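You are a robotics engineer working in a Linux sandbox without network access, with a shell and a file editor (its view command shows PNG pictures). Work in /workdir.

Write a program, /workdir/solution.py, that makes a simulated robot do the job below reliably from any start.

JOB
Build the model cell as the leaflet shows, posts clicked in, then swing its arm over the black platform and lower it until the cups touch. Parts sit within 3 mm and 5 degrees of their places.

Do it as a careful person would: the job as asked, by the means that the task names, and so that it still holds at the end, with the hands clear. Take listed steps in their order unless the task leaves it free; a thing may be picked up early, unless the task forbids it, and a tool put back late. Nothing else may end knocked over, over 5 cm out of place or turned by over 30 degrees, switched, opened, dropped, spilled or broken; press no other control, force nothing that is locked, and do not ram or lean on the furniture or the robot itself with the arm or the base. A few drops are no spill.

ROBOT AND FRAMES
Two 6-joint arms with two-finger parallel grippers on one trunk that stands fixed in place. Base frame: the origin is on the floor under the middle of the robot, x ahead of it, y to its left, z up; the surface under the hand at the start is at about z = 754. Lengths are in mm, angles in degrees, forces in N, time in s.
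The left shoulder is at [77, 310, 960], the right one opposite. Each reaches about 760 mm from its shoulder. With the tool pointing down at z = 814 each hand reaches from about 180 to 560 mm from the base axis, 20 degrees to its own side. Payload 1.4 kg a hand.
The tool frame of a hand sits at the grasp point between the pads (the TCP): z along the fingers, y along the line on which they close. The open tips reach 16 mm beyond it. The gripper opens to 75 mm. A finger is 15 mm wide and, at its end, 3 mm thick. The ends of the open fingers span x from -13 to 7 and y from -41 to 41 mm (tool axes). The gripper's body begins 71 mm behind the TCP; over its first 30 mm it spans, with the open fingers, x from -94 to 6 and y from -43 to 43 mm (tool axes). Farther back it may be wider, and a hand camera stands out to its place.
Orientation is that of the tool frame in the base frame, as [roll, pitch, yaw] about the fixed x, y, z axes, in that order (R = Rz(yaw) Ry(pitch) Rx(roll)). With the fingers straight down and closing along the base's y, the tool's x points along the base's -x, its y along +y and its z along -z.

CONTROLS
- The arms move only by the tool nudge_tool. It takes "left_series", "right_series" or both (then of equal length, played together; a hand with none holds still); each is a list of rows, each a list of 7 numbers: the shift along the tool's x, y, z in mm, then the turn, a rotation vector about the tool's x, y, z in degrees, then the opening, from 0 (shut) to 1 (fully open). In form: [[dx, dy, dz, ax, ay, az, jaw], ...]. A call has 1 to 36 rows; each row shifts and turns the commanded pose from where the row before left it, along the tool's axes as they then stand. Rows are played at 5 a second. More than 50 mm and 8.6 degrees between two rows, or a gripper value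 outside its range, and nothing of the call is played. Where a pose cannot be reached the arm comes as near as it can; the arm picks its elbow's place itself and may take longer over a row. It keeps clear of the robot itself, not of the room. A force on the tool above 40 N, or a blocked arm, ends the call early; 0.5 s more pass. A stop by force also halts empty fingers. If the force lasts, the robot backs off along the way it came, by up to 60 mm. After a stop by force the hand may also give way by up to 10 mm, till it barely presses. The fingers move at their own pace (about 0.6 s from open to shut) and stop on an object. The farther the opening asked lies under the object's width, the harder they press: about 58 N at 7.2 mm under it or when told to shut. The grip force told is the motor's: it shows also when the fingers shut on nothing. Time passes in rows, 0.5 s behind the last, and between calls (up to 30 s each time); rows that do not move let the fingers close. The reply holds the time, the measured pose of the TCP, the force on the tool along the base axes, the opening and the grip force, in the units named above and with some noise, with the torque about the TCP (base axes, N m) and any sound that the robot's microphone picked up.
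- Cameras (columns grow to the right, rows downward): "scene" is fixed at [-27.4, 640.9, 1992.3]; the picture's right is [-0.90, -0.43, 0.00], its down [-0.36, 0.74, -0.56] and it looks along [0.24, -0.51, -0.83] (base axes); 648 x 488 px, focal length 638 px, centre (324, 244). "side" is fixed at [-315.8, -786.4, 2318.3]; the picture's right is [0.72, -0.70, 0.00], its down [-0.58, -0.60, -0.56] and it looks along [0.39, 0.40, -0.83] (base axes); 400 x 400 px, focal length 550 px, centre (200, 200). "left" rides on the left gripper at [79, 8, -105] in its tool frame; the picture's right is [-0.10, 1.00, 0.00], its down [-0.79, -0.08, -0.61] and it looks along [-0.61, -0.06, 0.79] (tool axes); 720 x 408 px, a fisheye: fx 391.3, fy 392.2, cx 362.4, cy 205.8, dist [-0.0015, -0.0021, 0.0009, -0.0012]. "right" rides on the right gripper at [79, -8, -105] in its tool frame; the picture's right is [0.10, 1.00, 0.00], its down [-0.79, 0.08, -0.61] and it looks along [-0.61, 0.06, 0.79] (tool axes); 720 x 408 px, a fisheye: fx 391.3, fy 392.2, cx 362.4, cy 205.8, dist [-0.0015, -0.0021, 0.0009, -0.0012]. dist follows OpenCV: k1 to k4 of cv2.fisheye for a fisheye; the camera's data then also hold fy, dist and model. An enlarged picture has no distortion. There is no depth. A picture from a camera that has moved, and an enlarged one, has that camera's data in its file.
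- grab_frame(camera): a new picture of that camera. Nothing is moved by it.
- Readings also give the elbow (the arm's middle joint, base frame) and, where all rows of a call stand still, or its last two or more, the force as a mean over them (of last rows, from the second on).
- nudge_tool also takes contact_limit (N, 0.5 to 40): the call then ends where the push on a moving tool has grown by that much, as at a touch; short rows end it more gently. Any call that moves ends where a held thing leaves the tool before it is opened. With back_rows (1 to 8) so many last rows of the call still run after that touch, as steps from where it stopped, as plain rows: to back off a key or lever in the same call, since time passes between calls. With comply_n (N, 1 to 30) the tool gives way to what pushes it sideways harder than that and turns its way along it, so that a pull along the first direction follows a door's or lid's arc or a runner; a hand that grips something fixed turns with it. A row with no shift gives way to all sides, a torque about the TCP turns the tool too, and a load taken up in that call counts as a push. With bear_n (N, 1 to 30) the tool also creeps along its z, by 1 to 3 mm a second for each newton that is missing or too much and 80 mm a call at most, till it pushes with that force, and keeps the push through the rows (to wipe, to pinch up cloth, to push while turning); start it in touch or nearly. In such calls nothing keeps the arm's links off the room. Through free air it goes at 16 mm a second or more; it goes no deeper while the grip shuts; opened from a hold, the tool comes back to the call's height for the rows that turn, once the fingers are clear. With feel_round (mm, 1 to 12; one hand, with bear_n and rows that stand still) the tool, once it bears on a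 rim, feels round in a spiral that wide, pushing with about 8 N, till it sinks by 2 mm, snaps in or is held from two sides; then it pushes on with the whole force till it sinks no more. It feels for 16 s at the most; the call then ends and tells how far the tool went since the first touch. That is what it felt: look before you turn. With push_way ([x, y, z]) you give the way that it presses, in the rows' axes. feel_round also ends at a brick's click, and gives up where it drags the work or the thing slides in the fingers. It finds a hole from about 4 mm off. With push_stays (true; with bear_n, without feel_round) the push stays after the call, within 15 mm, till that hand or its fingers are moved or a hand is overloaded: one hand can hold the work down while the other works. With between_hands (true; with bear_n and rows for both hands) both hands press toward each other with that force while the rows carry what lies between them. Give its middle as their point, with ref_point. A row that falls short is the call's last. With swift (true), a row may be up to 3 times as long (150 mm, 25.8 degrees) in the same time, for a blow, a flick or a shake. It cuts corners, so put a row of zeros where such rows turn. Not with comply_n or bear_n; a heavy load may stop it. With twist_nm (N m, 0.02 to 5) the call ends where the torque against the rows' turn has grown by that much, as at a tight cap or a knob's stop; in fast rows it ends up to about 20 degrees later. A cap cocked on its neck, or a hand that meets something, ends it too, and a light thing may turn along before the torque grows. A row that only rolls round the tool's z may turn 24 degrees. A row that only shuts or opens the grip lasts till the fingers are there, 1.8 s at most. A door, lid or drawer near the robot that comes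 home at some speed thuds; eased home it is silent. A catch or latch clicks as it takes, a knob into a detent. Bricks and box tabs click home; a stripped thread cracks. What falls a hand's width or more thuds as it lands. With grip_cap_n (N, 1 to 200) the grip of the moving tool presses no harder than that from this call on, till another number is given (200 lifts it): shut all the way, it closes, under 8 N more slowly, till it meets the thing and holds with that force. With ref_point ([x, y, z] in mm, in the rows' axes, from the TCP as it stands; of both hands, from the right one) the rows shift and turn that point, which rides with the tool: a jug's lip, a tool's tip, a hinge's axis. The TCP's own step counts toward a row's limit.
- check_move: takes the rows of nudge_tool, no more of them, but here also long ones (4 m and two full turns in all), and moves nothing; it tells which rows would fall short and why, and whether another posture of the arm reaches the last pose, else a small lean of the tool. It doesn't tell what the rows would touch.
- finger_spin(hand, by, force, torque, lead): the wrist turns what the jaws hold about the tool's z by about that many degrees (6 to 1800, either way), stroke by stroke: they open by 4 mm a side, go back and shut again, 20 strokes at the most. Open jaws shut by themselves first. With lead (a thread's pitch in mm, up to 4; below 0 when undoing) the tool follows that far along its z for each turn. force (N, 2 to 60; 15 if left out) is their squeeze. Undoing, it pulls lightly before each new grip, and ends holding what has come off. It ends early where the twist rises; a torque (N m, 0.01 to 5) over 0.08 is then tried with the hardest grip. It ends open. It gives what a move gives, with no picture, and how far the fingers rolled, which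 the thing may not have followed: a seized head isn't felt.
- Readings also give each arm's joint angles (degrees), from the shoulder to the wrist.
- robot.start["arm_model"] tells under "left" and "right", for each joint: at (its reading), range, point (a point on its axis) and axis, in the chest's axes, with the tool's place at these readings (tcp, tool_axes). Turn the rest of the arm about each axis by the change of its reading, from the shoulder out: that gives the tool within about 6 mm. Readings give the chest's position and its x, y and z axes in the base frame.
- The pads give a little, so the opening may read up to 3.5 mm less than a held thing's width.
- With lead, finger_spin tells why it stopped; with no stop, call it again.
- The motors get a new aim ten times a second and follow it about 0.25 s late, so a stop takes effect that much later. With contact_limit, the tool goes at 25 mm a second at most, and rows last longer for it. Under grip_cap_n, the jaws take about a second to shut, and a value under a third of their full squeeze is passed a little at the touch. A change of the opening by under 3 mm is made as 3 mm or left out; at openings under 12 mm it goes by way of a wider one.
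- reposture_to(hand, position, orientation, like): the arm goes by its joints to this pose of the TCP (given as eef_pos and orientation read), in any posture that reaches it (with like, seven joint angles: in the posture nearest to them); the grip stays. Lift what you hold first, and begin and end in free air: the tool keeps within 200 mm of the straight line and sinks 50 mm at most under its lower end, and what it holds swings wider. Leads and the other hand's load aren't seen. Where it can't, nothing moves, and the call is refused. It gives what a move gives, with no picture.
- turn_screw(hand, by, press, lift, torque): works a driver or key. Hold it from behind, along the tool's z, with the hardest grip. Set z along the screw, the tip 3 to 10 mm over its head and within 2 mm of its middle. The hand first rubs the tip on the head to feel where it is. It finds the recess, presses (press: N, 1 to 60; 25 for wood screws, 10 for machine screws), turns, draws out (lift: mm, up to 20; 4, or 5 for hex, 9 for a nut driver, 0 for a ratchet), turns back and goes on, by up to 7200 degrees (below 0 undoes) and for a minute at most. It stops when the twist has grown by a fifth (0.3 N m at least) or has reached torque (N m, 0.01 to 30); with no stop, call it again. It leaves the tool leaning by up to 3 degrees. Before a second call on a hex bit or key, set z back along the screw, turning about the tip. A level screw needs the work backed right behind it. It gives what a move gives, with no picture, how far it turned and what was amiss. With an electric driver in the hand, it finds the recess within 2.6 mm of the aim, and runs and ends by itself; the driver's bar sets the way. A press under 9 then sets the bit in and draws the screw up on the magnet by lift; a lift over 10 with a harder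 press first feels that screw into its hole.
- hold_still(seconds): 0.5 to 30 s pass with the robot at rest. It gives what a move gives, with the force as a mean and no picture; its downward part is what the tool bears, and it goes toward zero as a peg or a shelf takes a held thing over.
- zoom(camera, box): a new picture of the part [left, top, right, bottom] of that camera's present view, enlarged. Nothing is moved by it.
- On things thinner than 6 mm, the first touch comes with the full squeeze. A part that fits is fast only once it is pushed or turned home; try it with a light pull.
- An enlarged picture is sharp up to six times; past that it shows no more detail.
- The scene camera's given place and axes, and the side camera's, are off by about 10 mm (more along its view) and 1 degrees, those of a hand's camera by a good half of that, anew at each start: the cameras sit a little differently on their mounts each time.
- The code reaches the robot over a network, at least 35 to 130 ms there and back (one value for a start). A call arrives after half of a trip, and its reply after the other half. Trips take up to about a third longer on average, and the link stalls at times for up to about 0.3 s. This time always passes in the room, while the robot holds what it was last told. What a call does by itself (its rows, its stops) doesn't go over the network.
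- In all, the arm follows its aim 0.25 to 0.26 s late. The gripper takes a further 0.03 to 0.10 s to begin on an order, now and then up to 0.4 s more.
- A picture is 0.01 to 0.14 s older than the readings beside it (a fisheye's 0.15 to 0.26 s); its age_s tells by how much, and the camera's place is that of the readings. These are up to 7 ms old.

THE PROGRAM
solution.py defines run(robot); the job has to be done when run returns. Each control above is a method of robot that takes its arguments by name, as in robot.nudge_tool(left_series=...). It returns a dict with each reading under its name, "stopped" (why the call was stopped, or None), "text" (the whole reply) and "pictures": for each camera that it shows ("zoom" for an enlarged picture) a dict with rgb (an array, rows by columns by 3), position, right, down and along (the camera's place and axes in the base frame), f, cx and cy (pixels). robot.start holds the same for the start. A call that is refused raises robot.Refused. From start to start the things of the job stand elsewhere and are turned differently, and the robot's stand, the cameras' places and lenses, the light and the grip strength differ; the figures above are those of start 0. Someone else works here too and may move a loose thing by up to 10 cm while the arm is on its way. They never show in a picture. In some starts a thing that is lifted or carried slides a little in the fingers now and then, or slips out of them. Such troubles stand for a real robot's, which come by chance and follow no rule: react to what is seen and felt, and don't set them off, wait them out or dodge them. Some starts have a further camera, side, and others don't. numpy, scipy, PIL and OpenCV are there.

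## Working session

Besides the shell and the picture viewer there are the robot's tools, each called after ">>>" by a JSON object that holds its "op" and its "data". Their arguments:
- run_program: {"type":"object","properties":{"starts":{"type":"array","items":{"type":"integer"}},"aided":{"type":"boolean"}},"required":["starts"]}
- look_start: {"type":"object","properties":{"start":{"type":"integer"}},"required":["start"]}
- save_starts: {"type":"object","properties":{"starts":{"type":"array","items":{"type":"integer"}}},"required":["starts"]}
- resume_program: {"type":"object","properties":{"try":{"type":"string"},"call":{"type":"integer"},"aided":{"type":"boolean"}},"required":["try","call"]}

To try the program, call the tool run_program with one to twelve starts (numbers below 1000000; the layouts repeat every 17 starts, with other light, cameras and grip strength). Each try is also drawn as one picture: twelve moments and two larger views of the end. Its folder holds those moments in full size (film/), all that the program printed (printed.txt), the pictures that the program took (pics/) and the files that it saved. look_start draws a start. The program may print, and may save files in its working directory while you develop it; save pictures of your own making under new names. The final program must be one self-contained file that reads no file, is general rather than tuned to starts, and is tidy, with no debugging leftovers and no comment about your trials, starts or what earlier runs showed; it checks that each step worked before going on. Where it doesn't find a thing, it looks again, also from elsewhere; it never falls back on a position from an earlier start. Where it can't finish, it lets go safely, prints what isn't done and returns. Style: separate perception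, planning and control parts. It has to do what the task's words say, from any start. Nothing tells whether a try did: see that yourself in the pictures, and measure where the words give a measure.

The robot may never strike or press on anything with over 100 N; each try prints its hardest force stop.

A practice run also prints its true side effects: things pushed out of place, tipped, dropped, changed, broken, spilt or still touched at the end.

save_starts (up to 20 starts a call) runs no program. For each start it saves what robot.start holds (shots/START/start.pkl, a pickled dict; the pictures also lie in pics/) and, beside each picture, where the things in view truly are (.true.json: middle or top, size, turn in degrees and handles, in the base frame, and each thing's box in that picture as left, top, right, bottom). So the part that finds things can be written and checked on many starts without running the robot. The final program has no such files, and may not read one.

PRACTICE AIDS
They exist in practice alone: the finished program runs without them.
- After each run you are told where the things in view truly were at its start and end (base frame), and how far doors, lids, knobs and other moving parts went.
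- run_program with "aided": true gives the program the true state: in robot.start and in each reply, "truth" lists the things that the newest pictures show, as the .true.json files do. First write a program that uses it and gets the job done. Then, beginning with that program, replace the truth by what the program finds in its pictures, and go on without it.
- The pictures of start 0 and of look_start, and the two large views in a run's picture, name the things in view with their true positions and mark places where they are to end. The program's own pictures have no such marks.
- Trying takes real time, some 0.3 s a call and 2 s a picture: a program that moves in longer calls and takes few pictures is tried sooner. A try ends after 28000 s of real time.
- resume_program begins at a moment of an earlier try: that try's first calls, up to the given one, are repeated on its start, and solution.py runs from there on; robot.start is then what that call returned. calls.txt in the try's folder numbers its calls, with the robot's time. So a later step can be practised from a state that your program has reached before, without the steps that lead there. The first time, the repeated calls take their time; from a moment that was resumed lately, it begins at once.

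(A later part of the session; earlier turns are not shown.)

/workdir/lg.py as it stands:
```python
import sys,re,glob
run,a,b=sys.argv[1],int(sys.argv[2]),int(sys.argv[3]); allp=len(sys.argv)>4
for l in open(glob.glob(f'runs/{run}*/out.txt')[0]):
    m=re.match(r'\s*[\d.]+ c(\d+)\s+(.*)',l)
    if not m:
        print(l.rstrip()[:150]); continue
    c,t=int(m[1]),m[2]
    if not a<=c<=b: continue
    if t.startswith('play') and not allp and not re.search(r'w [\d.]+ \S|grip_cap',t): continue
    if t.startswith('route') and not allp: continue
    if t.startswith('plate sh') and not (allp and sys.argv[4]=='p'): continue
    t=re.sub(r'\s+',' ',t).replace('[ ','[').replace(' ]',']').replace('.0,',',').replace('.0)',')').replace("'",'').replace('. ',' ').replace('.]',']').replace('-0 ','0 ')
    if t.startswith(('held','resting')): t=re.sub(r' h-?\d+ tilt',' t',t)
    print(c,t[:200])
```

```bash
cd /workdir && cat src/d_finding.py
```

```text
# ---------------------------------------------------------------------------------------------
# Perception: finding the things
# ---------------------------------------------------------------------------------------------

class Floor:
    """A grid of places on the table and the plate, on which pictures vote for where a thing is."""

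    def __init__(self, middle, half_x, half_y, step=4.0):
        self.step = step
        xs, ys = (np.arange(-half, half + 1, step) for half in (half_x, half_y))
        self.places = np.stack(np.meshgrid(xs + middle[0], ys + middle[1], [0.0], indexing="ij"), -1)[:, :, 0]
        self.slices = {}

    def grounded(self):
        """The same grid, with heights counted from what is underfoot and not from the plate's top."""
        floor = copy(self)
        floor.places, floor.slices = self.places + ground_under(self.places)[..., None] * UP, {}
        return floor

    def share(self, view, colour, points, heading=0.0):
        """For each place, what share of these level points of a thing there shows in this colour."""
        key = (id(view), colour, points[0, 2])
        if key not in self.slices:
            pixels = view.project(self.places + points[0, 2] * UP)
            self.slices[key] = view.sample(getattr(view.colours, colour).astype(np.float32), pixels) * view.shows(pixels)
        cells = np.round(carry(upright((0, 0, 0), heading), points)[:, :2] / self.step).astype(int)
        reach = np.abs(cells).max()
        kernel = np.zeros((2 * reach + 1, 2 * reach + 1), np.float32)
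        np.add.at(kernel, tuple((cells + reach).T), 1 / len(cells))
        return cv2.filter2D(self.slices[key], -1, kernel, borderType=cv2.BORDER_CONSTANT)

    def best(self, votes, least, apart=50, headings=(0,), count=1, height=0.0):
        """The poses with the most votes, best first; votes(heading) gives them for each place."""
        scores = np.stack([votes(heading) for heading in headings])
        poses = []
        while len(poses) < count and scores.max() > least:
            k, row, column = np.unravel_index(scores.argmax(), scores.shape)
            poses.append(upright(self.places[row, column] + height * UP, headings[k]))
            scores[:, np.linalg.norm(self.places - self.places[row, column], axis=-1) < apart] = -np.inf
        return poses


def patch(xs, ys, height, spacing=4.0):
    """Level points that fill a rectangle."""
    return box_corners(*(np.arange(low, high + 0.1, spacing) for low, high in (xs, ys)), [height])


def border(xs, ys, height):
    """Level points round a rectangle."""
    points = patch(xs, ys, height)
    return points[np.any((points == points.min(0)) | (points == points.max(0)), 1, where=[True, True, False])]


def spot_plate(views, floor, headings):
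    """Roughly where the red plate lies, with its black foot and disc."""
    x0, x1, y0, y1 = PLATE
    red = border((x0 + 12, x1 - 12), (y0 + 12, y1 - 12), 0)
    around = border((x0 - 24, x1 + 24), (y0 - 24, y1 + 24), 0)
    marks = np.vstack([DISC + ring(14, 0, 24), patch((-32, 32), (-32, 32), 0, 16)])

    def votes(heading):
        return sum(floor.share(view, "red", red, heading)
                   * (floor.share(view, "bare", around, heading) + 0.5 - 0.5 * floor.share(view, "red", marks, heading))
                   for view in views)

    return floor.best(votes, 0.1, headings=headings)


def spot_cheeses(views, floor, count, height=CHEESE_HEIGHT / 2):
    """Places where a cheese may lie."""
    floor = floor.grounded()
    inside, around = np.vstack([ring(r, height, r) for r in (8, 16, 22)]), ring(44, height)
    votes = sum(floor.share(view, "yellow", inside) * (floor.share(view, "empty", around) + 0.2)
                - 0.7 * floor.share(view, "empty", inside) for view in views)
    return floor.best(lambda _: votes, 0.3, 45, count=count, height=height)


def spot_rolled_cheeses(views, floor, count):
    """Poses in which a cheese may stand on its rim."""
    places = spot_cheeses(views, floor, min(count, 2), CHEESE_RADIUS)
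    return [place @ upright((0, 0, 0), heading) for place in places for heading in range(0, 180, 30)]


def spot_platforms(views, floor, count):
    """Poses in which the platform may lie."""
    floor, top = floor.grounded(), PLATFORM_SIZE[2]
    inside, around = patch((-44, 44), (-24, 24), top), border((-60, 60), (-40, 40), top - 5)

    def votes(heading):
        return sum((floor.share(view, "black", inside, heading) * floor.share(view, "empty", around, heading)) ** 2
                   - 0.5 * floor.share(view, "empty", inside, heading) for view in views)

    return floor.best(votes, 0.25, 70, np.arange(0, 180, 10), count, top / 2)


def spot_lying_posts(views, floor, count):
    """Poses in which a post may lie: a black rod with a white cap at one end."""
    floor = floor.grounded()
    rod, cap, beyond = (patch(xs, (0, 0), POST_RADIUS) for xs in ((-38, 50), (-60, -48), (58, 70)))
    sides = [rod + vec(0, y, 0) for y in (-16, 16)]

    def votes(heading):
        total = 0
        for view in views:
            def share(colour, points):
                return floor.share(view, colour, points, heading)

            thin = share("black", rod) - np.maximum(*(share("black", side) for side in sides))
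            ends = share("white", cap) - share("red", cap) - share("black", cap) - share("black", beyond)
            total += np.maximum(thin, 0) ** 2 * (1 + 0.25 * ends) - 0.3 * share("empty", rod)
        return total

    return [middle @ frame((-50, 0, 0)) for middle in floor.best(votes, 0.4, 40, np.arange(0, 360, 6), count, POST_RADIUS)]


def spot_posts(views, floor, count):
    """Places of upright posts: black rods under white caps."""
    def votes_of(view):
        heights = np.arange(15, POST_HEIGHT - POST_CAP, 15)
        rod = np.mean([floor.share(view, "black", ring(2, z, 8)) - floor.share(view, "black", ring(16, z, 16))
                       for z in heights], 0)
        cap = floor.share(view, "white", ring(2, POST_HEIGHT - POST_CAP / 2, 8))
        return np.maximum(rod, 0) * (0.3 + cap)

    votes = sum(cv2.dilate(votes_of(view), np.ones((3, 3))) + votes_of(view) for view in views)
    return floor.best(lambda _: votes, 0.5, 25, count=count)


def spot_leaflet(views, floor):
    """The middle of the leaflet's lower edge, with x pointing the way that it leans."""
    half = LEAFLET_HALF
    face = [patch((x, x), (-half + 10, half - 10), z) for x, _, z in np.linspace(*LEAFLET_SLOPE, 30)[[1, 10, 19, 28]]]
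    ends = [box_corners([row[0, 0]], (-half - 12, half + 12), [row[0, 2]]) for row in face]
    before = patch((-20, -8), (-half, half), TABLE_Z)

    def votes(heading):
        return sum(np.mean([floor.share(view, "white", row, heading) - floor.share(view, "bare", row, heading)
                            - 0.3 * floor.share(view, "white", end, heading) for row, end in zip(face, ends)], 0)
                   + 0.5 * (floor.share(view, "bare", before, heading) - floor.share(view, "white", before, heading))
                   for view in views)

    return floor.best(votes, 0.3, headings=np.arange(-40, 41, 4))


@dataclass(eq=False)
class Kind:
    """A kind of part: how it is found, what room it takes and how it is gripped."""
    name: str
    spot: callable
    outline: callable
    corners: np.ndarray
    solid: Solid
    spheres: np.ndarray
    period: float  # it looks the same after a turn by this angle
    opening: float
    hold: float  # the height of the pads' middle in its own axes
    depth: float  # how far the fingertips reach below that
    lift: float
    grips: dict  # the hand's heading and lean, and how much speaks against them
    play: tuple  # how far it may turn and shift between the pads, in its own axes
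    fallen: bool = False

    def resting(self, tilt=1e-3, shift=5, rise=1):
        """The information on a guess of where it rests."""
        return spread(tilt, tilt, 0.1 if self.period >= 180 else 1e-3, shift, shift, rise)

    def width(self, grip):
        return np.ptp(carry(inverse(grip), self.corners)[:, 1])

    def toppled(self, pose, **changes):
        """The same part on its side."""
        return replace(self, corners=carry(pose, self.corners), solid=placed_at(pose, [self.solid])[0],
                       spheres=np.c_[carry(pose, self.spheres[:, :3]), self.spheres[:, 3]], hold=0, fallen=True, **changes)


SLIDE = ((1, 5, 1), (2, 1, 2.5))  # so many times the play, once a part has slid


def grips_at(headings, leans, cost=0):
    return {(heading, lean): cost + 0.7 * abs(lean - 5) for heading, lean in product(headings, leans)}


GRIPS = grips_at([0], (0, 10, -10, 20, -20, 30, 40))
STEEP_GRIPS = grips_at([0], (-45, -30, 50, 60), 200)
CHEESE = Kind("cheese", spot_cheeses, cheese_outline, CHEESE_BODY, block((-25, 25), (-25, 25), (-15, 15), 9),
              np.c_[ring(11, 0, 6), np.full(6, 15)], period=15, opening=JAW_SPAN, hold=0, depth=12, lift=50,
              grips=GRIPS, play=((0.5, 0.3, 0.1), (3, 0.7, 3)))
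POST = Kind("post", spot_posts, post_outline, POST_BODY, block((-6, 6), (-6, 6), (-PEG_LENGTH, POST_HEIGHT), 5),
            np.array([(0, 0, z, 6) for z in range(-4, 100, 10)]), period=15, opening=32, hold=POST_HEIGHT - 10,
            depth=12, lift=40, grips=grips_at([0], (0, 10, -10, 20)), play=((0.4, 1.5, 0.1), (0.1, 0.4, 2)))
PLATFORM = Kind("platform", spot_platforms, platform_outline, np.vstack(PLATFORM_BODIES), block((-48, 48), (-27, 27), (-9, 9)),
                np.c_[box_corners((-41, -14, 14, 41), (-20, 0, 20), [0]), np.full(12, 9)], period=180,
                opening=JAW_SPAN, hold=3, depth=9, lift=50, grips=GRIPS, play=((0.5, 1.5, 0.7), (2, 0.8, 2)))
ROLLED_CHEESE = CHEESE.toppled(ON_RIM, spot=spot_rolled_cheeses, outline=rolled_cheese_outline, period=180, depth=8,
                               grips=grips_at([0], (0, 15, -15, 30)) | grips_at([90], (0, 15, -15, 30, -30, 45), 30))
LYING_POST = POST.toppled(LYING, spot=spot_lying_posts, outline=lying_post_outline, period=360, depth=5.5, lift=60,
                          grips=grips_at((0, 180), (0, 15, -15, 30), 200) | grips_at([180], (-20, -30)) | grips_at([0], (30, 40), 50))
# Each part of the kit in the ways that it can rest, and how many there are of it.
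KIT = {(CHEESE, ROLLED_CHEESE): 3, (POST, LYING_POST): 3, (PLATFORM,): 1}


def akin(kind):
    return next(kinds for kinds in KIT if kind in kinds)


@dataclass(eq=False)
class Thing:
    kind: Kind
    pose: np.ndarray
    built: bool = False

    @property
    def place(self):
        return self.pose[:3, 3]

    @property
    def middle(self):
        return carry(self.pose, self.kind.corners.mean(0))

    @property
    def solid(self):
        return placed_at(self.pose, [self.kind.solid])[0]


def locate_camera(view, expected, covariance, obstacles):
    """Sets the view's pose by the plate and returns the fit, or None where too little of the plate is found."""
    blur = view.focal[0] * np.sqrt(covariance[:3, :3].trace() + covariance[3:, 3:].trace() / expected[2, 3] ** 2)
    view.pose = expected
    starts = [np.zeros(6)]
    if blur > 12:
        starts += [step_between(expected, inverse(plate) @ expected)
                   for plate in spot_plate([view], Floor((0, 0), 330, 380), np.arange(-12, 13, 3))]
    reaches = [reach for reach in (30, 20, 12) if reach < 2 * blur] + [8, 5, 3, 3]
    fits = [fit_outline([view], lambda eye: plate_outline(eye, obstacles), lambda x, _: inverse(nudged(expected, x)),
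                        np.linalg.inv(2 * covariance), reaches, start) for start in starts]
    fit = max(fits, key=lambda fit: fit.count)
    if fit.count < (100 if blur > 12 else 20) or fit.share < 0.4:
        return None
    view.pose = nudged(expected, fit.x)
    return fit


def locate_roughly(view, base, setting):
    """The same for a camera of which only the told pose is known."""
    covariance = np.diag(np.r_[[1.5 * DEG] * 3, [25] * 3] ** 2)
    return locate_camera(view, base @ view.told_pose, covariance, Obstacles(model_solids(setting)))


def locate_base(views):
    """The pose of the robot's base in the cell's frame, or None where no view bears out a spotted plate."""
    for view in views:
        view.pose = shifted(view.told_pose, -PLATE_TOP * UP)
    for plate in spot_plate(views, Floor((450, 0), 450, 650, 8), np.arange(0, 360, 4)):
        base = inverse(shifted(plate, PLATE_TOP * UP))
        if any(locate_roughly(view, base, FIRST_SETTING) for view in views):
            return base
    return None


def measure(views, shape, guess, prior, obstacles, starts=(np.zeros(6),), noise=1.0):
    """Fits a part's outline near a guess of its pose; returns the pose and the fit."""
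    def outline(eye):
        return [part_of(edge, ~obstacles.hide(carry(guess, edge.points), carry(guess, eye))) for edge in shape(eye)]

    pixels = max(view.focal[0] / norm(view.pose[:3, 3] - guess[:3, 3]) for view in views)
    widest = np.clip(2.5 * pixels * np.sqrt(np.linalg.inv(prior)[3:, 3:].diagonal().max()), 6, 40)
    reaches = [*np.geomspace(widest, 4, 4).round(), 3]
    fits = [fit_outline(views, outline, lambda x, view: inverse(view.pose) @ nudged(guess, x), prior, reaches, start, noise)
            for start in starts]
    fit = max(fits, key=lambda fit: fit.count)
    return nudged(guess, fit.x), fit


def capped(views, post):
    """A lying post's pose, slid along its rod and turned end for end to where its cap shows white; None if it has no cap."""
    def mean(pose, colour, low, high, unseen):
        shares = [unseen] * 2
        for view in views:
            pixels = view.project(carry(pose @ LYING, np.linspace(low, high, 12)[:, None] * UP))[None]
            shares += list(view.sample(getattr(view.colours, colour).astype(np.float32), pixels)[view.shows(pixels)])
        return np.mean(shares)

    def score(pose):
        border = POST_HEIGHT - POST_CAP
        cap = mean(pose, "white", border + 1, POST_HEIGHT, 0.5) - mean(pose, "black", border + 1, POST_HEIGHT, 0.1)
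        beyond = mean(pose, "white", POST_HEIGHT + 6, POST_HEIGHT + 16, 0)
        return cap - beyond / 2 + mean(pose, "black", border - 20, border - 1, 0.8) + mean(pose, "black", 0, border, 0)

    middle = carry(LYING, POST_HEIGHT / 2 * UP)
    pose = max((post @ upright(middle + vec(shift, 0, 0), turned) @ frame(-middle)
                for shift, turned in product(range(-48, 49, 2), (0, 180))), key=score)
    return pose if score(pose) > 1.9 else None


def fit_resting(views, thing, obstacles):
    """Fits a part that rests near its pose; returns the pose and the fit."""
    kind = thing.kind
    pose, fit = measure(views, kind.outline, thing.pose, kind.resting(), obstacles)
    if kind is not LYING_POST:
        return pose, fit
    aligned = capped(views, pose)
    if aligned is None:
        return pose, fit._replace(count=0)
    # One of its ends may be propped up, which only views from several sides can tell.
    pose, fit = measure(views, kind.outline, aligned, kind.resting(0.1, 5, 8) if len(views) > 1 else kind.resting(), obstacles)
    corners = carry(pose, kind.corners)
    gap = np.min(corners[:, 2] - ground_under(corners))
    return shifted(pose, -gap * (abs(gap) < 6) * UP), fit


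def credit(views, thing, obstacles):
    """The share of a spotted part's outline that the views show, or 0 if none of them shows it well."""
    fits = [fit_resting([view], thing, obstacles)[1] for view in views if view.shows(view.project(thing.middle))]
    shown = any(fit.share > 0.65 and fit.count > 30 for fit in fits)
    return shown * sum(fit.count for fit in fits) / max(sum(fit.sought for fit in fits), 1)


def cover(views, thing):
    for view in views:
        view.hide(hull_points(thing.solid._replace(radius=thing.solid.radius + 2)))


def measure_resting(views, thing, obstacles, wide):
    """A part as it now rests, or None; a wide search also tries the likeliest spots around it."""
    guesses = [thing]
    for kind in akin(thing.kind) if wide else ():
        spotted = [Thing(kind, pose) for pose in kind.spot(views, Floor(thing.middle, 160, 160), 2)]
        guesses += [guess for guess in spotted if norm((guess.middle - thing.middle)[:2]) < (20 if kind is POST else 45)]
    fits = [(guess.kind, *fit_resting(views, guess, obstacles)) for guess in guesses]
    favour = [1.2] + [1.1 if guess.kind is thing.kind else 1 for guess in guesses[1:]]
    fits = [fits[k] for k in np.argsort([-fit.share * fit.count ** 0.25 * bonus for (_, _, fit), bonus in zip(fits, favour)])]
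    found, fit = Thing(*fits[0][:2]), fits[0][2]
    for kind, guess, _ in [other for other in fits if not other[0].fallen and fit.share < 0.85][:1]:
        starts = [np.r_[0, 0, 0, share * unit(views[0].pose[:3, 3] - guess[:3, 3])] for share in (0, 15, 35, 70)]
        pose, askew = measure(views, kind.outline, guess, kind.resting(0.12, 10, 15), obstacles, starts)
        if askew.share > max(fit.share + 0.15, 0.65) and carry(pose, kind.corners)[:, 2].min() > TABLE_Z - 8:
            found, fit = Thing(kind, pose), askew
    return found if fit.share > 0.55 and fit.count > 15 else None


def measure_held(view, kind, guess, obstacles):
    """Where a part sits between the pads, which may have let it slide or turn, or None."""
    pivot, axes = kind.hold * guess[:3, 2], guess[:3, :3]
    outline = post_ends if kind is POST else kind.outline
    pose, fit = measure([view], outline, guess, spread_about(pivot, axes, *kind.play), obstacles)
    if fit.weakest < 0.4:
        turns = [angle * DEG * axes[:, 1] for angle in (0, 6, -6, 12, -12, 20, -20)]
        slid = measure([view], outline, guess, spread_about(pivot, axes, *np.multiply(kind.play, SLIDE)), obstacles,
                       [np.r_[turned, pivot - turn(turned) @ pivot] for turned in turns])
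        if slid[1].count > 1.2 * fit.count + 6 and slid[1].weakest > min(fit.weakest + 0.4, 0.7):
            pose, fit = slid
    if kind is POST:
        # A post's width tells too little of its distance, so its sides only place it sideways.
        sideways = spread_about(pivot, axes, (0.4, 0.01, 0.01), (0.01, 0.4, 0.01))
        pose, sides = measure([view], post_sides, pose, sideways, obstacles)
        return pose if fit.count > 5 and sides.share > 0.2 else None
    return pose if fit.share > 0.25 else None


def propped(post, eye):
    """A post's pose, moved along the lines of sight to its two ends so that its peg rests on the plate."""
    length = POST_HEIGHT - POST_CAP
    rays = carry(post, [0 * UP, length * UP]) - eye
    foot, cap = rays / rays[:, 2:] * (PEG_LENGTH - post[2, 3])
    return nudged(post, np.r_[np.cross(UP, cap - foot) / length, foot])


def measure_model(views, guesses, sigma):
    """The model arm's setting that fits best near one of the guesses, or None."""
    def fit_near(guess):
        fit = fit_outline(views, model_outline, lambda x, view: inverse(view.pose) @ model_pose(guess + x),
                          spread(sigma, sigma), (20, 12, 7, 4, 3))
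        return fit._replace(x=guess + fit.x)

    fit = max(map(fit_near, guesses), key=lambda fit: fit.count)
    return fit.x if fit.share > 0.35 and fit.count > 30 else None


class Bench:
    """What is known of the things on the table and of the arms above it."""

    def __init__(self):
        self.things = []
        self.fixtures = []
        self.mistaken = []
        self.vacated = []
        self.missed = DISC  # where a part last went missing
        self.setting = FIRST_SETTING
        self.arms = []

    def standing(self, but=None, model=None):
        """All that does not make way, but for one thing; the model's solids may be given."""
        parts = [thing.solid for thing in self.things if thing is not but]
        return parts + self.fixtures + placed_at(self.chest, STAND) + (model or model_solids(self.setting))

    def solids(self, arm, but=None):
        """All that is in an arm's way or sight, but for one thing."""
        return self.standing(but) + [solid for other in self.arms if other is not arm for solid in arm_solids(other.posture)]

    def robot_solids(self):
        return placed_at(self.chest, STAND) + [solid for arm in self.arms for solid in arm_solids(arm.posture)]

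    @property
    def chest(self):
        return self.arms[-1].calibration.base @ self.arms[-1].chest

    def loose(self, *kinds):
        return [thing for thing in self.things if thing.kind in kinds and not thing.built]

    def built(self, kind):
        return [thing for thing in self.things if thing.kind is kind and thing.built]

    @property
    def holes(self):
        """The plate's holes, and those from which posts were taken."""
        return HOLES + [old.place for old in self.vacated if old.kind is POST]

    def dismiss(self, *things):
        """Takes things off the record that proved to be false, and keeps them from being spotted again."""
        self.mistaken += things
        self.things = [thing for thing in self.things if thing not in things]

    def take_stock(self, views):
        """Forgets loose parts where the views show nothing, and adds those that they show instead."""
        def gone(thing):
            points = carry(thing.pose, thing.kind.spheres[:, :3]) + np.vstack([ring(9, 0, 6), 0 * UP])[:, None]
            return any(np.mean(view.sample(view.colours.empty, pixels) * view.shows(pixels), 1).min() > 0.7
                       for view, pixels in ((view, view.project(points)) for view in views))

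        self.things = [thing for thing in self.things if thing.built or not gone(thing)]
        floor = Floor(carry(self.chest, (BEAM_FRONT + 300, 0, 0)), 330, 760)
        obstacles = Obstacles(self.fixtures + model_solids(self.setting))
        for view in views:
            view.hide(box_corners((-FOOT_HALF, FOOT_HALF), (-FOOT_HALF, FOOT_HALF), (0, FOOT_Z)))
        for thing in self.things:
            cover(views, thing)
        for kinds, count in KIT.items():
            for kind in kinds:
                parts = self.things + [arm.load for arm in self.arms if arm.load]
                self.add_spotted(views, floor, obstacles, kind, count - sum(part.kind in kinds for part in parts))

    def add_spotted(self, views, floor, obstacles, kind, wanted):
        """Puts the likeliest parts of a kind on the record, so many at most."""
        taken = [thing.place for thing in self.things + self.mistaken if thing.kind is kind]
        spotted = [Thing(kind, pose) for pose in (kind.spot(views, floor, wanted + 3) if wanted > 0 else ())
                   if all(norm(pose[:3, 3] - place) > 25 for place in taken)]
        for thing in sorted(spotted, key=lambda thing: -credit(views, thing, obstacles))[:wanted]:
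            if credit(views, thing, obstacles) > (0.65 if kind.fallen else 0.45):
                self.things.append(thing)
                cover(views, thing)
```

```bash
cd /workdir && cat src/f_planning.py src/j_job.py
```

```text
# ---------------------------------------------------------------------------------------------
# Planning: hand poses, and free ways between them
# ---------------------------------------------------------------------------------------------

TRAVEL_MARGINS = (28.0, 0.2), (14.0, 0.04)  # in mm, and how fast a way is to widen to that
JOINT_MARGIN = 3 * DEG
LEAST_ELBOW = 30 * DEG  # short of this the arm is nearly stretched out
HOVER = 80.0
MODEL_OPENING = 46.0
MARKS = np.array([(0, 0, 60), (90, 0, -110), (-44, 0, -230)], float)


def grip_on(kind, lean):
    """The tool's pose in the axes of a part that it holds with this lean."""
    depth = kind.depth - 5.5 * abs(np.sin(lean * DEG))
    tip = vec(-depth * np.tan((24 - lean) * DEG), 0, kind.hold - depth)
    return hand_pose(tip, 0, lean) @ frame((0, 0, -FINGER_TIP[0][2]))


def backed_off(tool, distance):
    """The tool drawn back between straight up and its own axis, so that its camera sees where it was."""
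    return shifted(tool, distance * unit(UP - tool[:3, 2]))


def looking_at(point, heading, lean, distance):
    """A tool pose whose camera sees the point above the fingertips."""
    return hand_pose(point, heading, lean) @ frame(-distance * vec(-0.45, 0, 0.89) - vec(79, 0, -105))


def link_spheres(posture):
    """The wrist's motors, the forearm and the elbow."""
    _, _, elbow, wrist, motor, _ = posture.points
    ahead = unit(wrist - elbow)
    above = np.cross(ahead, posture.axes[2])
    spheres = [(*motor + 15 * unit(motor - posture.points[5] + posture.tool[:3, 2] * 35), 45), (*wrist, 42), (*elbow, 60)]
    return np.array(spheres + [(*elbow + k * (wrist - elbow) + 55 * (1 - k) * above, 42) for k in (0.25, 0.5, 0.75)])


class Planner:
    """Judges postures of one arm among fixed solids: with its hand as it is, or empty and opened to a width."""

    def __init__(self, arm, solids, width=None):
        self.calibration = arm.calibration
        self.things, self.ground = Obstacles(solids), Obstacles(GROUND)
        self.spheres = hand_spheres(width or max(arm.width, arm.opening))
        if arm.load and not width:
            held = arm.load.kind.spheres
            self.spheres = np.vstack([self.spheres, np.c_[carry(arm.load.pose, held[:, :3]), held[:, 3]]])
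        self.limits = arm.chain.limits + [[JOINT_MARGIN], [-JOINT_MARGIN]]
        self.limits[0, 2] = LEAST_ELBOW

    def reach(self, tool, near=None):
        """The joint angles for a tool pose, or None."""
        if near is None:
            chain = self.calibration.chain
            bearing = heading_of(carry(inverse(self.calibration.base), tool[:3, 3]) - chain.points[0])
            near = vec(bearing * chain.axes[0, 2], 35, 80, 55, 90, 0) * DEG
        angles = self.calibration.solve(tool, near)
        return angles if angles is not None and np.all((angles > self.limits[0]) & (angles < self.limits[1])) else None

    def clearance(self, angles, working=False):
        """The least gap between the arm and anything else; at work, fingertips and load may come near the ground."""
        posture = self.calibration.posture(angles)
        hand = np.c_[carry(posture.tool, self.spheres[:, :3]), self.spheres[:, 3]]
        upper_arm = Obstacles([rod(posture.points[0] - 60 * UP, posture.points[2], 48)])
        return min(self.things.gap(np.vstack([hand, link_spheres(posture)])), upper_arm.gap(hand),
                   self.ground.gap(hand[self.spheres[:, 2] < -30] if working else hand))

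    def room(self, tools):
        """The least clearance at work in a row of tool poses, or None if one is out of reach."""
        angles, gaps = None, []
        for tool in tools:
            angles = self.reach(tool, angles)
            if angles is None:
                return None
            gaps.append(self.clearance(angles, working=True))
        return min(gaps)

    def sees(self, tool, points):
        """The share of these points that the camera has in view."""
        camera = tool @ self.calibration.mount
        _, down, along = carry(inverse(camera), points).T
        return np.mean((abs(down) < 0.53 * along) & ~self.things.hide(points, camera[:3, 3]))

    def marks(self, angles):
        return carry(self.calibration.posture(angles).tool, MARKS)

    def route(self, start, goal):
        """Postures that lead from start to goal, with a wide margin where there is room for it."""
        for margin, widening in TRAVEL_MARGINS:
            route = self.route_within(start, goal, margin, widening)
            if route:
                return route
        raise Trouble("no free way for the hand")

    def route_within(self, start, goal, margin, widening):
        """A route, or None; near its two ends it may be as tight as they are."""
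        ends = [(self.marks(angles), self.clearance(angles)) for angles in (start, goal)]

        def spare(angles):
            marks = self.marks(angles)
            allowed = [gap - 2 + widening * np.linalg.norm(marks - at, axis=1).max() for at, gap in ends]
            return self.clearance(angles) - min(margin, *allowed)

        def free(a, b):
            length = 1.3 * np.linalg.norm(self.marks(a) - self.marks(b), axis=1).max() + 1
            done = 0
            while done < length:
                gap = spare(a + (b - a) * done / length)
                if gap < 0:
                    return False
                done += max(gap, 8)
            return True

        nodes, verdicts, random = [start, goal], {}, np.random.default_rng(0)
        for end in (start, goal):
            tool = self.calibration.posture(end).tool
            ways_out = (self.reach(away, end) for away in (drawn_back(tool, HOVER), shifted(tool, HOVER * UP)))
            nodes += [angles for angles in ways_out if angles is not None]
        for scatter in (0.3, 0.5, 0.8, 1.0, 1.0, 1.3, 1.3):
            marks = np.array([self.marks(angles) for angles in nodes])
            lengths = np.linalg.norm(marks[:, None] - marks, axis=-1).mean(-1) + 40
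            while True:
                for (a, b), passable in verdicts.items():
                    if not passable:
                        lengths[a, b] = lengths[b, a] = 0
                distances, before = dijkstra(lengths, indices=1, return_predecessors=True)
                if np.isinf(distances[0]) or len(verdicts) > 12 * len(nodes):
                    break
                way = [0]
                while way[-1] != 1:
                    way.append(before[way[-1]])
                for a, b in zip(way, way[1:]):
                    if (a, b) not in verdicts:
                        verdicts[a, b] = free(nodes[a], nodes[b])
                    if not verdicts[a, b]:
                        break
                else:
                    return [nodes[k] for k in way]
            for share in np.clip(random.uniform(-0.3, 1.3, 90), 0, 1):
                noise = scatter * random.normal(0, vec(16, 16, 20, 18, 12, 20) * DEG)
                angles = np.clip(start + share * (goal - start) + noise, *self.limits)
                if spare(angles) > 4:
                    nodes.append(angles)
        return None


Choice = namedtuple("Choice", "score pose")
Transfer = namedtuple("Transfer", "score arm lean grip opening pose direct")
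Handhold = namedtuple("Handhold", "score arm point grip end")


def best_turn(arm, planner, kind, pose, grip, way):
    """Of the poses that a part's symmetry allows, the one with the most room on a way and the best sight at its start."""
    choices = []
    for angle in np.arange(0, 360, kind.period):
        part = pose @ upright((0, 0, 0), angle)
        tools = way(part @ grip)
        turned = abs(wrap(heading_of(np.cross(tools[0][:3, 1], UP)) - heading_of(pose[:3, 3] - arm.foot)))
        room = planner.room(tools) if turned < 118 else None
        if room is not None and room > 2:
            sight = planner.sees(tools[0], carry(part, kind.spheres[:, :3]))
            choices.append(Choice(30 * np.log(min(room, 30)) - turned / 10 + 80 * sight ** 2, part))
    return max(choices, key=lambda choice: choice.score, default=None)


def post_approach(outward):
    return 30 * UP + 16 * outward


def plan_put(arm, planner, kind, grip, goal, approach):
    return best_turn(arm, planner, kind, goal, grip, lambda tool: [
        tool, shifted(tool, approach), shifted(tool, kind.lift * UP)])


def plan_pick(arm, planner, thing, grip):
    return best_turn(arm, planner, thing.kind, thing.pose, grip, lambda tool: [
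        backed_off(tool, HOVER), backed_off(tool, HOVER / 2), tool, shifted(tool, thing.kind.lift * UP)])


def plan_transfer(bench, thing, goal, approach):
    """Chooses the arm and the grip for taking a part and putting it directly at the goal, or None.

    A toppled part is only taken; so is one that is hemmed in, with any grip and the fingers just open enough.
    """
    kind = thing.kind

    def best(grips, direct, narrow, alongs=(0,)):
        plans = []
        for arm, along, ((heading, lean), cost) in product(bench.arms, alongs, grips.items()):
            grip = upright((along, 0, 0), heading) @ grip_on(kind, lean)
            opening = kind.width(grip) + 10 if narrow else kind.opening
            planner = Planner(arm, bench.standing(thing), opening)
            put = plan_put(arm, planner, kind, grip, goal, approach) if direct else Choice(0, None)
            pick = put and plan_pick(arm, planner, thing, grip)
            if pick:
                plans.append(Transfer(pick.score + put.score - cost, arm, lean, grip, opening, pick.pose, direct))
        return max(plans, key=lambda plan: plan.score, default=None)

    plan = best(kind.grips, not kind.fallen, False)
    if plan or kind is POST:
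        return plan
    if kind is LYING_POST:
        return best(grips_at((0, 180), range(-45, 61, 15)), False, True, range(0, 101, 20))
    return best(STEEP_GRIPS | kind.grips, False, True)


def plan_search(bench):
    """Points whose pictures cover the table, those first that are nearest to where a part last went missing."""
    points = bench.missed * (1, 1, 0) + box_corners(range(-480, 481, 120), range(-1280, 1281, 320), [0])
    ahead, aside, _ = carry(inverse(bench.chest), points).T
    return sorted(points[(190 < ahead) & (ahead < 720) & (abs(aside) < 660)], key=lambda point: norm(point - bench.missed))


def open_spots(bench, arm):
    """Places on the bare table with room around them, those nearest to the hand first."""
    things = Obstacles(bench.solids(arm))
    spots = [carry(bench.chest, (x, y, 0)) * (1, 1, 0) + TABLE_Z * UP for x, y in product(range(280, 600, 50), range(-420, 421, 60))]
    spots = [spot for spot in spots if 220 < norm((spot - arm.foot)[:2]) < 600
             and ground_under(spot + ring(45, 0, 8)).max() < 0 and things.gap(np.r_[spot + 20 * UP, 0][None]) > 55]
    return sorted(spots, key=lambda spot: norm(spot - arm.tool[:3, 3]))


def plan_uprighting(bench, arm):
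    """Tool poses that drag a post's peg over the table, till the post has turned from across the fingers into line with them.

    Returns them with the post's last pose, or None; also where it is not held by its cap.
    """
    planner = Planner(arm, bench.solids(arm), arm.width)
    pose = arm.load.pose @ LYING
    if norm(carry(pose, POST.hold * UP)) > 18:
        return None
    leans = np.linspace(np.arctan2(-pose[0, 2], -pose[2, 2]) / DEG, 5, 11)
    tilts = np.clip(leans[0] - leans + 3 * np.sign(leans[0]), -38, 38)
    for spot, aside in product(open_spots(bench, arm), (0, 30, -30, 60, -60, 90, -90, 120, -120)):
        start = upright(spot, heading_of(spot - arm.foot) + aside)
        posts = [start @ frame((0.5 * (lean - leans[0]), 0, 0), turn(-SIDEWAYS * tilt * DEG)) @ frame(PEG_LENGTH * UP)
                 for lean, tilt in zip(leans, tilts)]
        tools = [post @ hand_pose(POST.hold * UP, 0, lean) @ frame(-carry(pose, POST.hold * UP)) for post, lean in zip(posts, leans)]
        if (planner.room([shifted(tools[0], 25 * UP), *tools[::2]]) or 0) > 15:
            return tools, posts[-1]
    return None


def easy_to_take(bench, thing):
    """Whether there is ample room for one of the grips that suit a part best."""
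    kind = thing.kind
    solids = [solid._replace(radius=solid.radius + 8) for solid in bench.standing()]
    return any(plan_pick(arm, Planner(arm, solids, kind.opening), thing, upright((0, 0, 0), heading) @ grip_on(kind, lean))
               for arm, ((heading, lean), cost) in product(bench.arms, kind.grips.items()) if cost < 100)


def plan_laying(bench, arm):
    """A pose in the open for the held part; a cheese on its rim is tipped so far that it falls flat."""
    planner, kind = Planner(arm, bench.solids(arm), arm.width + 16), arm.load.kind
    choices = []
    for rank, spot in enumerate(open_spots(bench, arm)[:15]):
        for heading, tilt in product(range(0, 360, 30), (50, -50) if kind is ROLLED_CHEESE else [0]):
            part = upright(spot, heading) @ frame((0, 0, 0), turn(SIDEWAYS * tilt * DEG))
            part[2, 3] += TABLE_Z + 1.5 - carry(part, kind.corners)[:, 2].min()
            tool = part @ inverse(arm.load.pose)
            points = carry(part, kind.spheres[:, :3])
            turned = abs(wrap(heading_of(np.cross(tool[:3, 1], UP)) - heading_of(spot - arm.foot)))
            if turned < 100 and ground_under(points).max() < 0 and planner.things.gap(np.c_[points, kind.spheres[:, 3]]) > 35:
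                room = planner.room([tool, drawn_back(tool, 50), shifted(tool, 40 * UP)]) or 0
                if room > 8:
                    choices.append(Choice(min(room, 25) - rank - turned / 5 - 40 * tool[2, 2], part))
    if not choices:
        raise Trouble(f"there is no room to lay the {kind.name} down")
    poses = [pose for _, pose in sorted(choices, key=lambda choice: -choice.score)]
    return next((pose for pose in poses if kind is not LYING_POST or easy_to_take(bench, Thing(kind, pose))), poses[0])


def drawn_back(tool, distance):
    return tool @ frame((0, 0, -distance))


def plan_handhold(bench, goal):
    """Chooses the grip on the model's forearm that takes it farthest towards a setting, or None."""
    settings = np.linspace(bench.setting, goal, 8)
    beyond = 8 * unit(goal - bench.setting)
    plans = []
    for arm in bench.arms:
        planners = [Planner(arm, bench.standing(model=model_solids(s)[:-1]), MODEL_OPENING) for s in settings]
        for along, heading, lean, roll in product((55, 75, 95), (0, 180), range(-30, 61, 15), (0, 25, -25, 50, -50)):
            point = ELBOW + along * FOREARM
            grip = frame(point, turn(FOREARM * roll * DEG)) @ drawn_back(hand_pose((0, 0, 0), heading, lean), 4)
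            rooms = []
            for planner, setting in zip(planners, settings):
                tool = model_pose(setting) @ grip
                room = planner.room([tool, drawn_back(tool, HOVER / 2), drawn_back(tool, HOVER)])
                if (room or 0) < 4 or planner.reach(model_pose(setting + beyond) @ grip) is None:
                    break
                rooms.append(room)
            if len(rooms) > 1:
                score = 40 * len(rooms) + 20 * np.log(min(*rooms, 15)) + along / 4 - abs(roll) / 5
                plans.append(Handhold(score, arm, point, grip, settings[len(rooms) - 1]))
    return max(plans, key=lambda plan: plan.score, default=None)


# ---------------------------------------------------------------------------------------------
# The job
# ---------------------------------------------------------------------------------------------

MOST_MISHAPS = 12
LAYERS = [frame(DISC + (layer + 0.5) * CHEESE_HEIGHT * UP) for layer in range(KIT[akin(CHEESE)])]


class Job(Handler):
    """The leaflet's steps. Each does one piece of its work if any is left, and returns whether it is complete."""

    def __init__(self, robot):
        super().__init__(robot)
        self.landings = 0  # how often the cups were felt to land since the last swing

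    def check_stack(self):
        """Counts the cheeses on the disc from two sides; one that is out of place is loose, with those above it."""
        arm, views = self.views_of(DISC + 45 * UP, 260, (-40, 40), lean=20)
        stack = [Thing(CHEESE, layer) for layer in LAYERS]
        others = [thing for thing in self.bench.things if thing.kind is not CHEESE or norm((thing.place - DISC)[:2]) > 20]
        self.bench.things = others + stack
        while stack and not (self.sight(arm, stack[-1], views) and abs(stack[-1].place[2] - LAYERS[len(stack) - 1][2, 3]) < 8):
            self.bench.things.remove(stack.pop())
        sound, tolerance = True, 8 if self.bench.built(POST) else 2.3  # the posts centre a stack as they go in
        for cheese in stack:
            self.sight(arm, cheese, views)
            cheese.built = sound = sound and norm((cheese.place - DISC)[:2]) < tolerance
        self.bench.take_stock(views)

    def stack_cheeses(self):
        def strays():
            near = [cheese for cheese in self.bench.loose(*akin(CHEESE)) if norm((cheese.place - DISC)[:2]) < 62]
            return sorted(near, key=lambda cheese: -cheese.place[2])

        missing = LAYERS[len(self.bench.built(CHEESE)):]
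        if missing and len(strays()) > 1:
            for aside in self.free_places(CHEESE)[:1]:
                self.set_down(self.fetch(lambda: strays()[:1], aside, 25 * UP), aside, 8)
        elif missing:
            arm = self.fetch(lambda: strays() or self.search(CHEESE), missing[0], 25 * UP)
            cheese = self.set_down(arm, missing[0], 1.0)
            cheese.built = self.sight(arm, cheese) and norm((cheese.place - missing[0][:3, 3]) / (1, 1, 3)) < 1.8
            if len(missing) == 1 or not cheese.built:
                self.check_stack()
        return not missing

    def fit_posts(self):
        for hole in HOLES:
            post = next((thing for thing in self.bench.things if thing.kind is POST and norm(thing.place - hole) < 6), None)
            if post is None:
                outward = unit(hole - DISC)
                arm = self.fetch(lambda: self.search(POST), frame(hole), post_approach(outward))
                self.gauge_post(arm, hole, outward)
                arm.clicked = False
                self.set_in_hole(arm, hole, outward)
                if not arm.clicked:
                    arm.press()
                if not arm.clicked and norm(self.see_load(arm)[:3, 3] - hole) > 7:
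                    raise Trouble("a post has missed its hole")
                self.leave(arm, frame(hole)).built = arm.clicked
                return False
            if not post.built:
                if not any(self.press_cap(post) for _ in range(3)):
                    print("A post was pressed hard, but was not heard to click.")
                post.built = True
        return True

    def seat_platform(self):
        if not self.bench.built(PLATFORM):
            seat = upright(NEST + PLATFORM_SIZE[2] / 2 * UP, NEST_HEADING + 90)
            arm = self.fetch(lambda: self.search(PLATFORM), seat, 30 * UP)
            seat = self.put(arm, seat, 30 * UP, 15 * UP, 3, 3.5, lambda place: place[2] < PLATFORM_SIZE[2] / 2 + 2.5)
            arm.move(arm.tool)
            platform = self.leave(arm, seat)
            seen = self.sight(arm, platform)
            if not seen:
                arm, views = self.views_of(NEST, 260, (-40, 40))
                seen = self.sight(arm, platform, views)
            miss = step_between(platform.pose, seat)
            platform.built = seen and norm(miss[3:]) < 2.5 and norm(miss[:3]) < 3 * DEG
        return bool(self.bench.built(PLATFORM))

    def swing_arm(self):
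        swing, rise = self.bench.setting
        if abs(swing) > 2.5:
            self.landings = 0
            self.turn_model(SWING, vec(0, rise))
            return False
        return True

    def lower_arm(self):
        rise = self.bench.setting[RISE]
        if not self.landings or rise > 1.75 * self.landings:
            self.landings = self.landings + 1 if self.turn_model(RISE, vec(0, min(0.5, rise - 1))) else 0
            return False
        return True

    def free_hands(self):
        """Puts down what is still held; returns the places over which something was lost."""
        lost = []
        for arm in self.arms:
            if arm.holding:
                self.put_back(arm)
            if arm.load:
                lost.append(arm.tool[:3, 3] * (1, 1, 0))
                arm.load = None
            if 3 < arm.width and arm.opening == 0:
                arm.release(min(arm.width + 24, JAW_SPAN))
                arm.move(drawn_back(arm.tool, 60))
        return lost

    def recover(self):
        """Frees the hands after a mishap and finds out what it has changed."""
        for place in self.free_hands():
            self.bench.missed = place
            self.bench.take_stock(self.views_of(place, 320, (-30, 30))[1])
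        if len(self.bench.built(POST)) < len(HOLES):
            self.check_stack()
        self.make_way()
        self.bench.take_stock(self.fixed_views())


def run(robot):
    job = Job(robot)
    steps = [("stack the cheeses", job.stack_cheeses), ("click the posts in", job.fit_posts),
             ("seat the platform", job.seat_platform), ("swing the arm", job.swing_arm), ("lower the arm", job.lower_arm)]
    left, mishaps = steps, []
    try:
        job.get_bearings()
        for _ in range(50):
            try:
                left = list(steps)
                while left and left[0][1]():
                    left.pop(0)
            except (Trouble, robot.Refused) as mishap:
                mishaps.append(mishap)
                if len(mishaps) > MOST_MISHAPS:
                    raise
                with suppress(Trouble):
                    job.recover()
            if not left:
                break
    except (Trouble, robot.Refused) as mishap:
        print("Stopped:", mishap)
    with suppress(Trouble, robot.Refused):
        job.free_hands()
    for arm in job.arms:
        with suppress(Trouble, robot.Refused):
            job.park(arm)
    print("Not done: " + ", ".join(name for name, _ in left) if left else "The cell is built and its arm is lowered.")
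```

```bash
cd /workdir && python3 lg.py 040_start68 120 140 a; ls runs/040_start68 | head -5
```

```text
120 play r 7 p[-177.5 21.3 208.3] h99 l5 err [0.4 1.3 0.9] r0.3 F [0 0 1] w 74.9
121 stock [(po, 44, 249), (po, 40, 341), (po, 44, 297), (pl, -16, -291)] t0.1
121 route 3 clear 91..61 q [3 7 92 75 71 -68] t0.4
122 play r 10 p[-25.9 -92.9 245.3] h72 l20 err [-3.3 1.1 3.1] r0.2 F [-1 1 -1] w 74.9
123 stock [(po, 44, 249), (po, 40, 341), (po, 44, 297), (pl, -16, -291)] t0.1
123 route 2 clear 64..43 q [3 29 64 79 72 -60] t0.0
124 play r 5 p[70.1 -84.5 244.7] h66 l20 err [-3 0.3 2.4] r0.3 F [-1 0 -2] w 74.9
125 stock [(po, 44, 249), (po, 40, 341), (po, 44, 297), (pl, -16, -291)] t0.1
125 route 2 clear 44..98 q [-28 -11 118 71 86 -50] t0.1
126 play r 11 p[-167.9 -238.4 207.2] h24 l5 err [0 2.4 -0.1] r0.4 F [0 0 0] w 74.9
127 stock [(po, 44, 249), (po, 40, 341), (po, 44, 297), (pl, -16, -291), (ch, -200, -63)] t0.1
127 plan cheese [-200 -63 1] (196, right, -10, 0, 75) t6.0
127 route 3 clear 98..11 q [16 4 138 49 87 17] t0.9
128 play r 11 p[-199.7 -61.5 86.5] h0 l-10 err [-1.6 1.7 1.7] r0.4 F [0 -1 1] w 74.9
129 resting cheese [-200 -60.2 1.2] t [0 0] d [0 0 0 0.3 3 0.2] *0.98/52 0.91/61 0.41/26 TRUE [-200 -61 1] -136.0
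129 stock [(po, 44, 249), (po, 40, 341), (po, 44, 297), (pl, -16, -291), (ch, -200, -60)] t0.0
130 play r 4 p[-200.3 -58.8 48.6] h0 l-10 err [0.8 1.4 1.4] r0.6 F [0 0 1] w 74.9
131 resting cheese False t [0 0] d [0 0 0 -0.1 -0.2 -0] 1.00/12 TRUE [-200 -61 1] -136.0
132 play r 3 p[-199.3 -58.8 87] h0 l-10 err [-2.1 0.4 -1.5] r0.3 F [0 1 -0] w 74.9
132 plan cheese [-200 -60 1] (209, right, -10, 0, 75) t5.1
132 route 2 clear 13..13 q [17 4 138 49 87 17] t0.0
133 play r 2 p[-199.1 -58.9 85.6] h0 l-10 err [-1.3 1.3 0.6] r0.5 F [0 0 1] w 74.9
134 resting cheese [-200.1 -60.3 1.5] t [0 0] d [0 0 0 -0.1 -0.1 0.3] *0.87/47 0.82/55 0.44/29 TRUE [-200 -61 1] -136.0
134 stock [(po, 44, 249), (po, 40, 341), (po, 44, 297), (pl, -16, -291), (ch, -200, -60)] t0.0
135 play r 4 p[-202.2 -59.6 48.9] h0 l-10 err [-1 0.7 1.4] r0.5 F [0 0 0] w 74.9
136 resting cheese False t [0 0] d [0 0 0 0 0 0] 0.00/0 0.00/0 TRUE [-200 -61 1] -136.0
137 play r 3 p[-202.1 -59.2 88.6] h0 l-10 err [-3.1 0.6 -0.2] r0.2 F [0 0 -1] w 74.9
137 plan cheese [-200 -60 1] (208, right, -10, 0, 75) t4.7
137 route 2 clear 12..13 q [17 4 138 49 87 17] t0.0
138 play r 2 p[-201.1 -59.8 86.4] h0 l-10 err [-3.2 0.5 1.2] r0.3 F [-2 0 1] w 74.9
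139 resting cheese [-200.2 -60.4 1.5] t [0 -0] d [0 0 0 -0.2 -0.1 0] *0.92/48 0.85/55 0.46/30 TRUE [-200 -61 1] -136.0
139 stock [(po, 44, 249), (po, 40, 341), (po, 44, 297), (pl, -16, -291), (ch, -200, -60)] t0.0
140 play r 4 p[-202.8 -59 49.5] h0 l-10 err [-1.4 1.4 2.1] r0.5 F [0 -1 1] w 74.9
calls.txt
film
film.png
fit_019.jpg
fit_022.jpg
```

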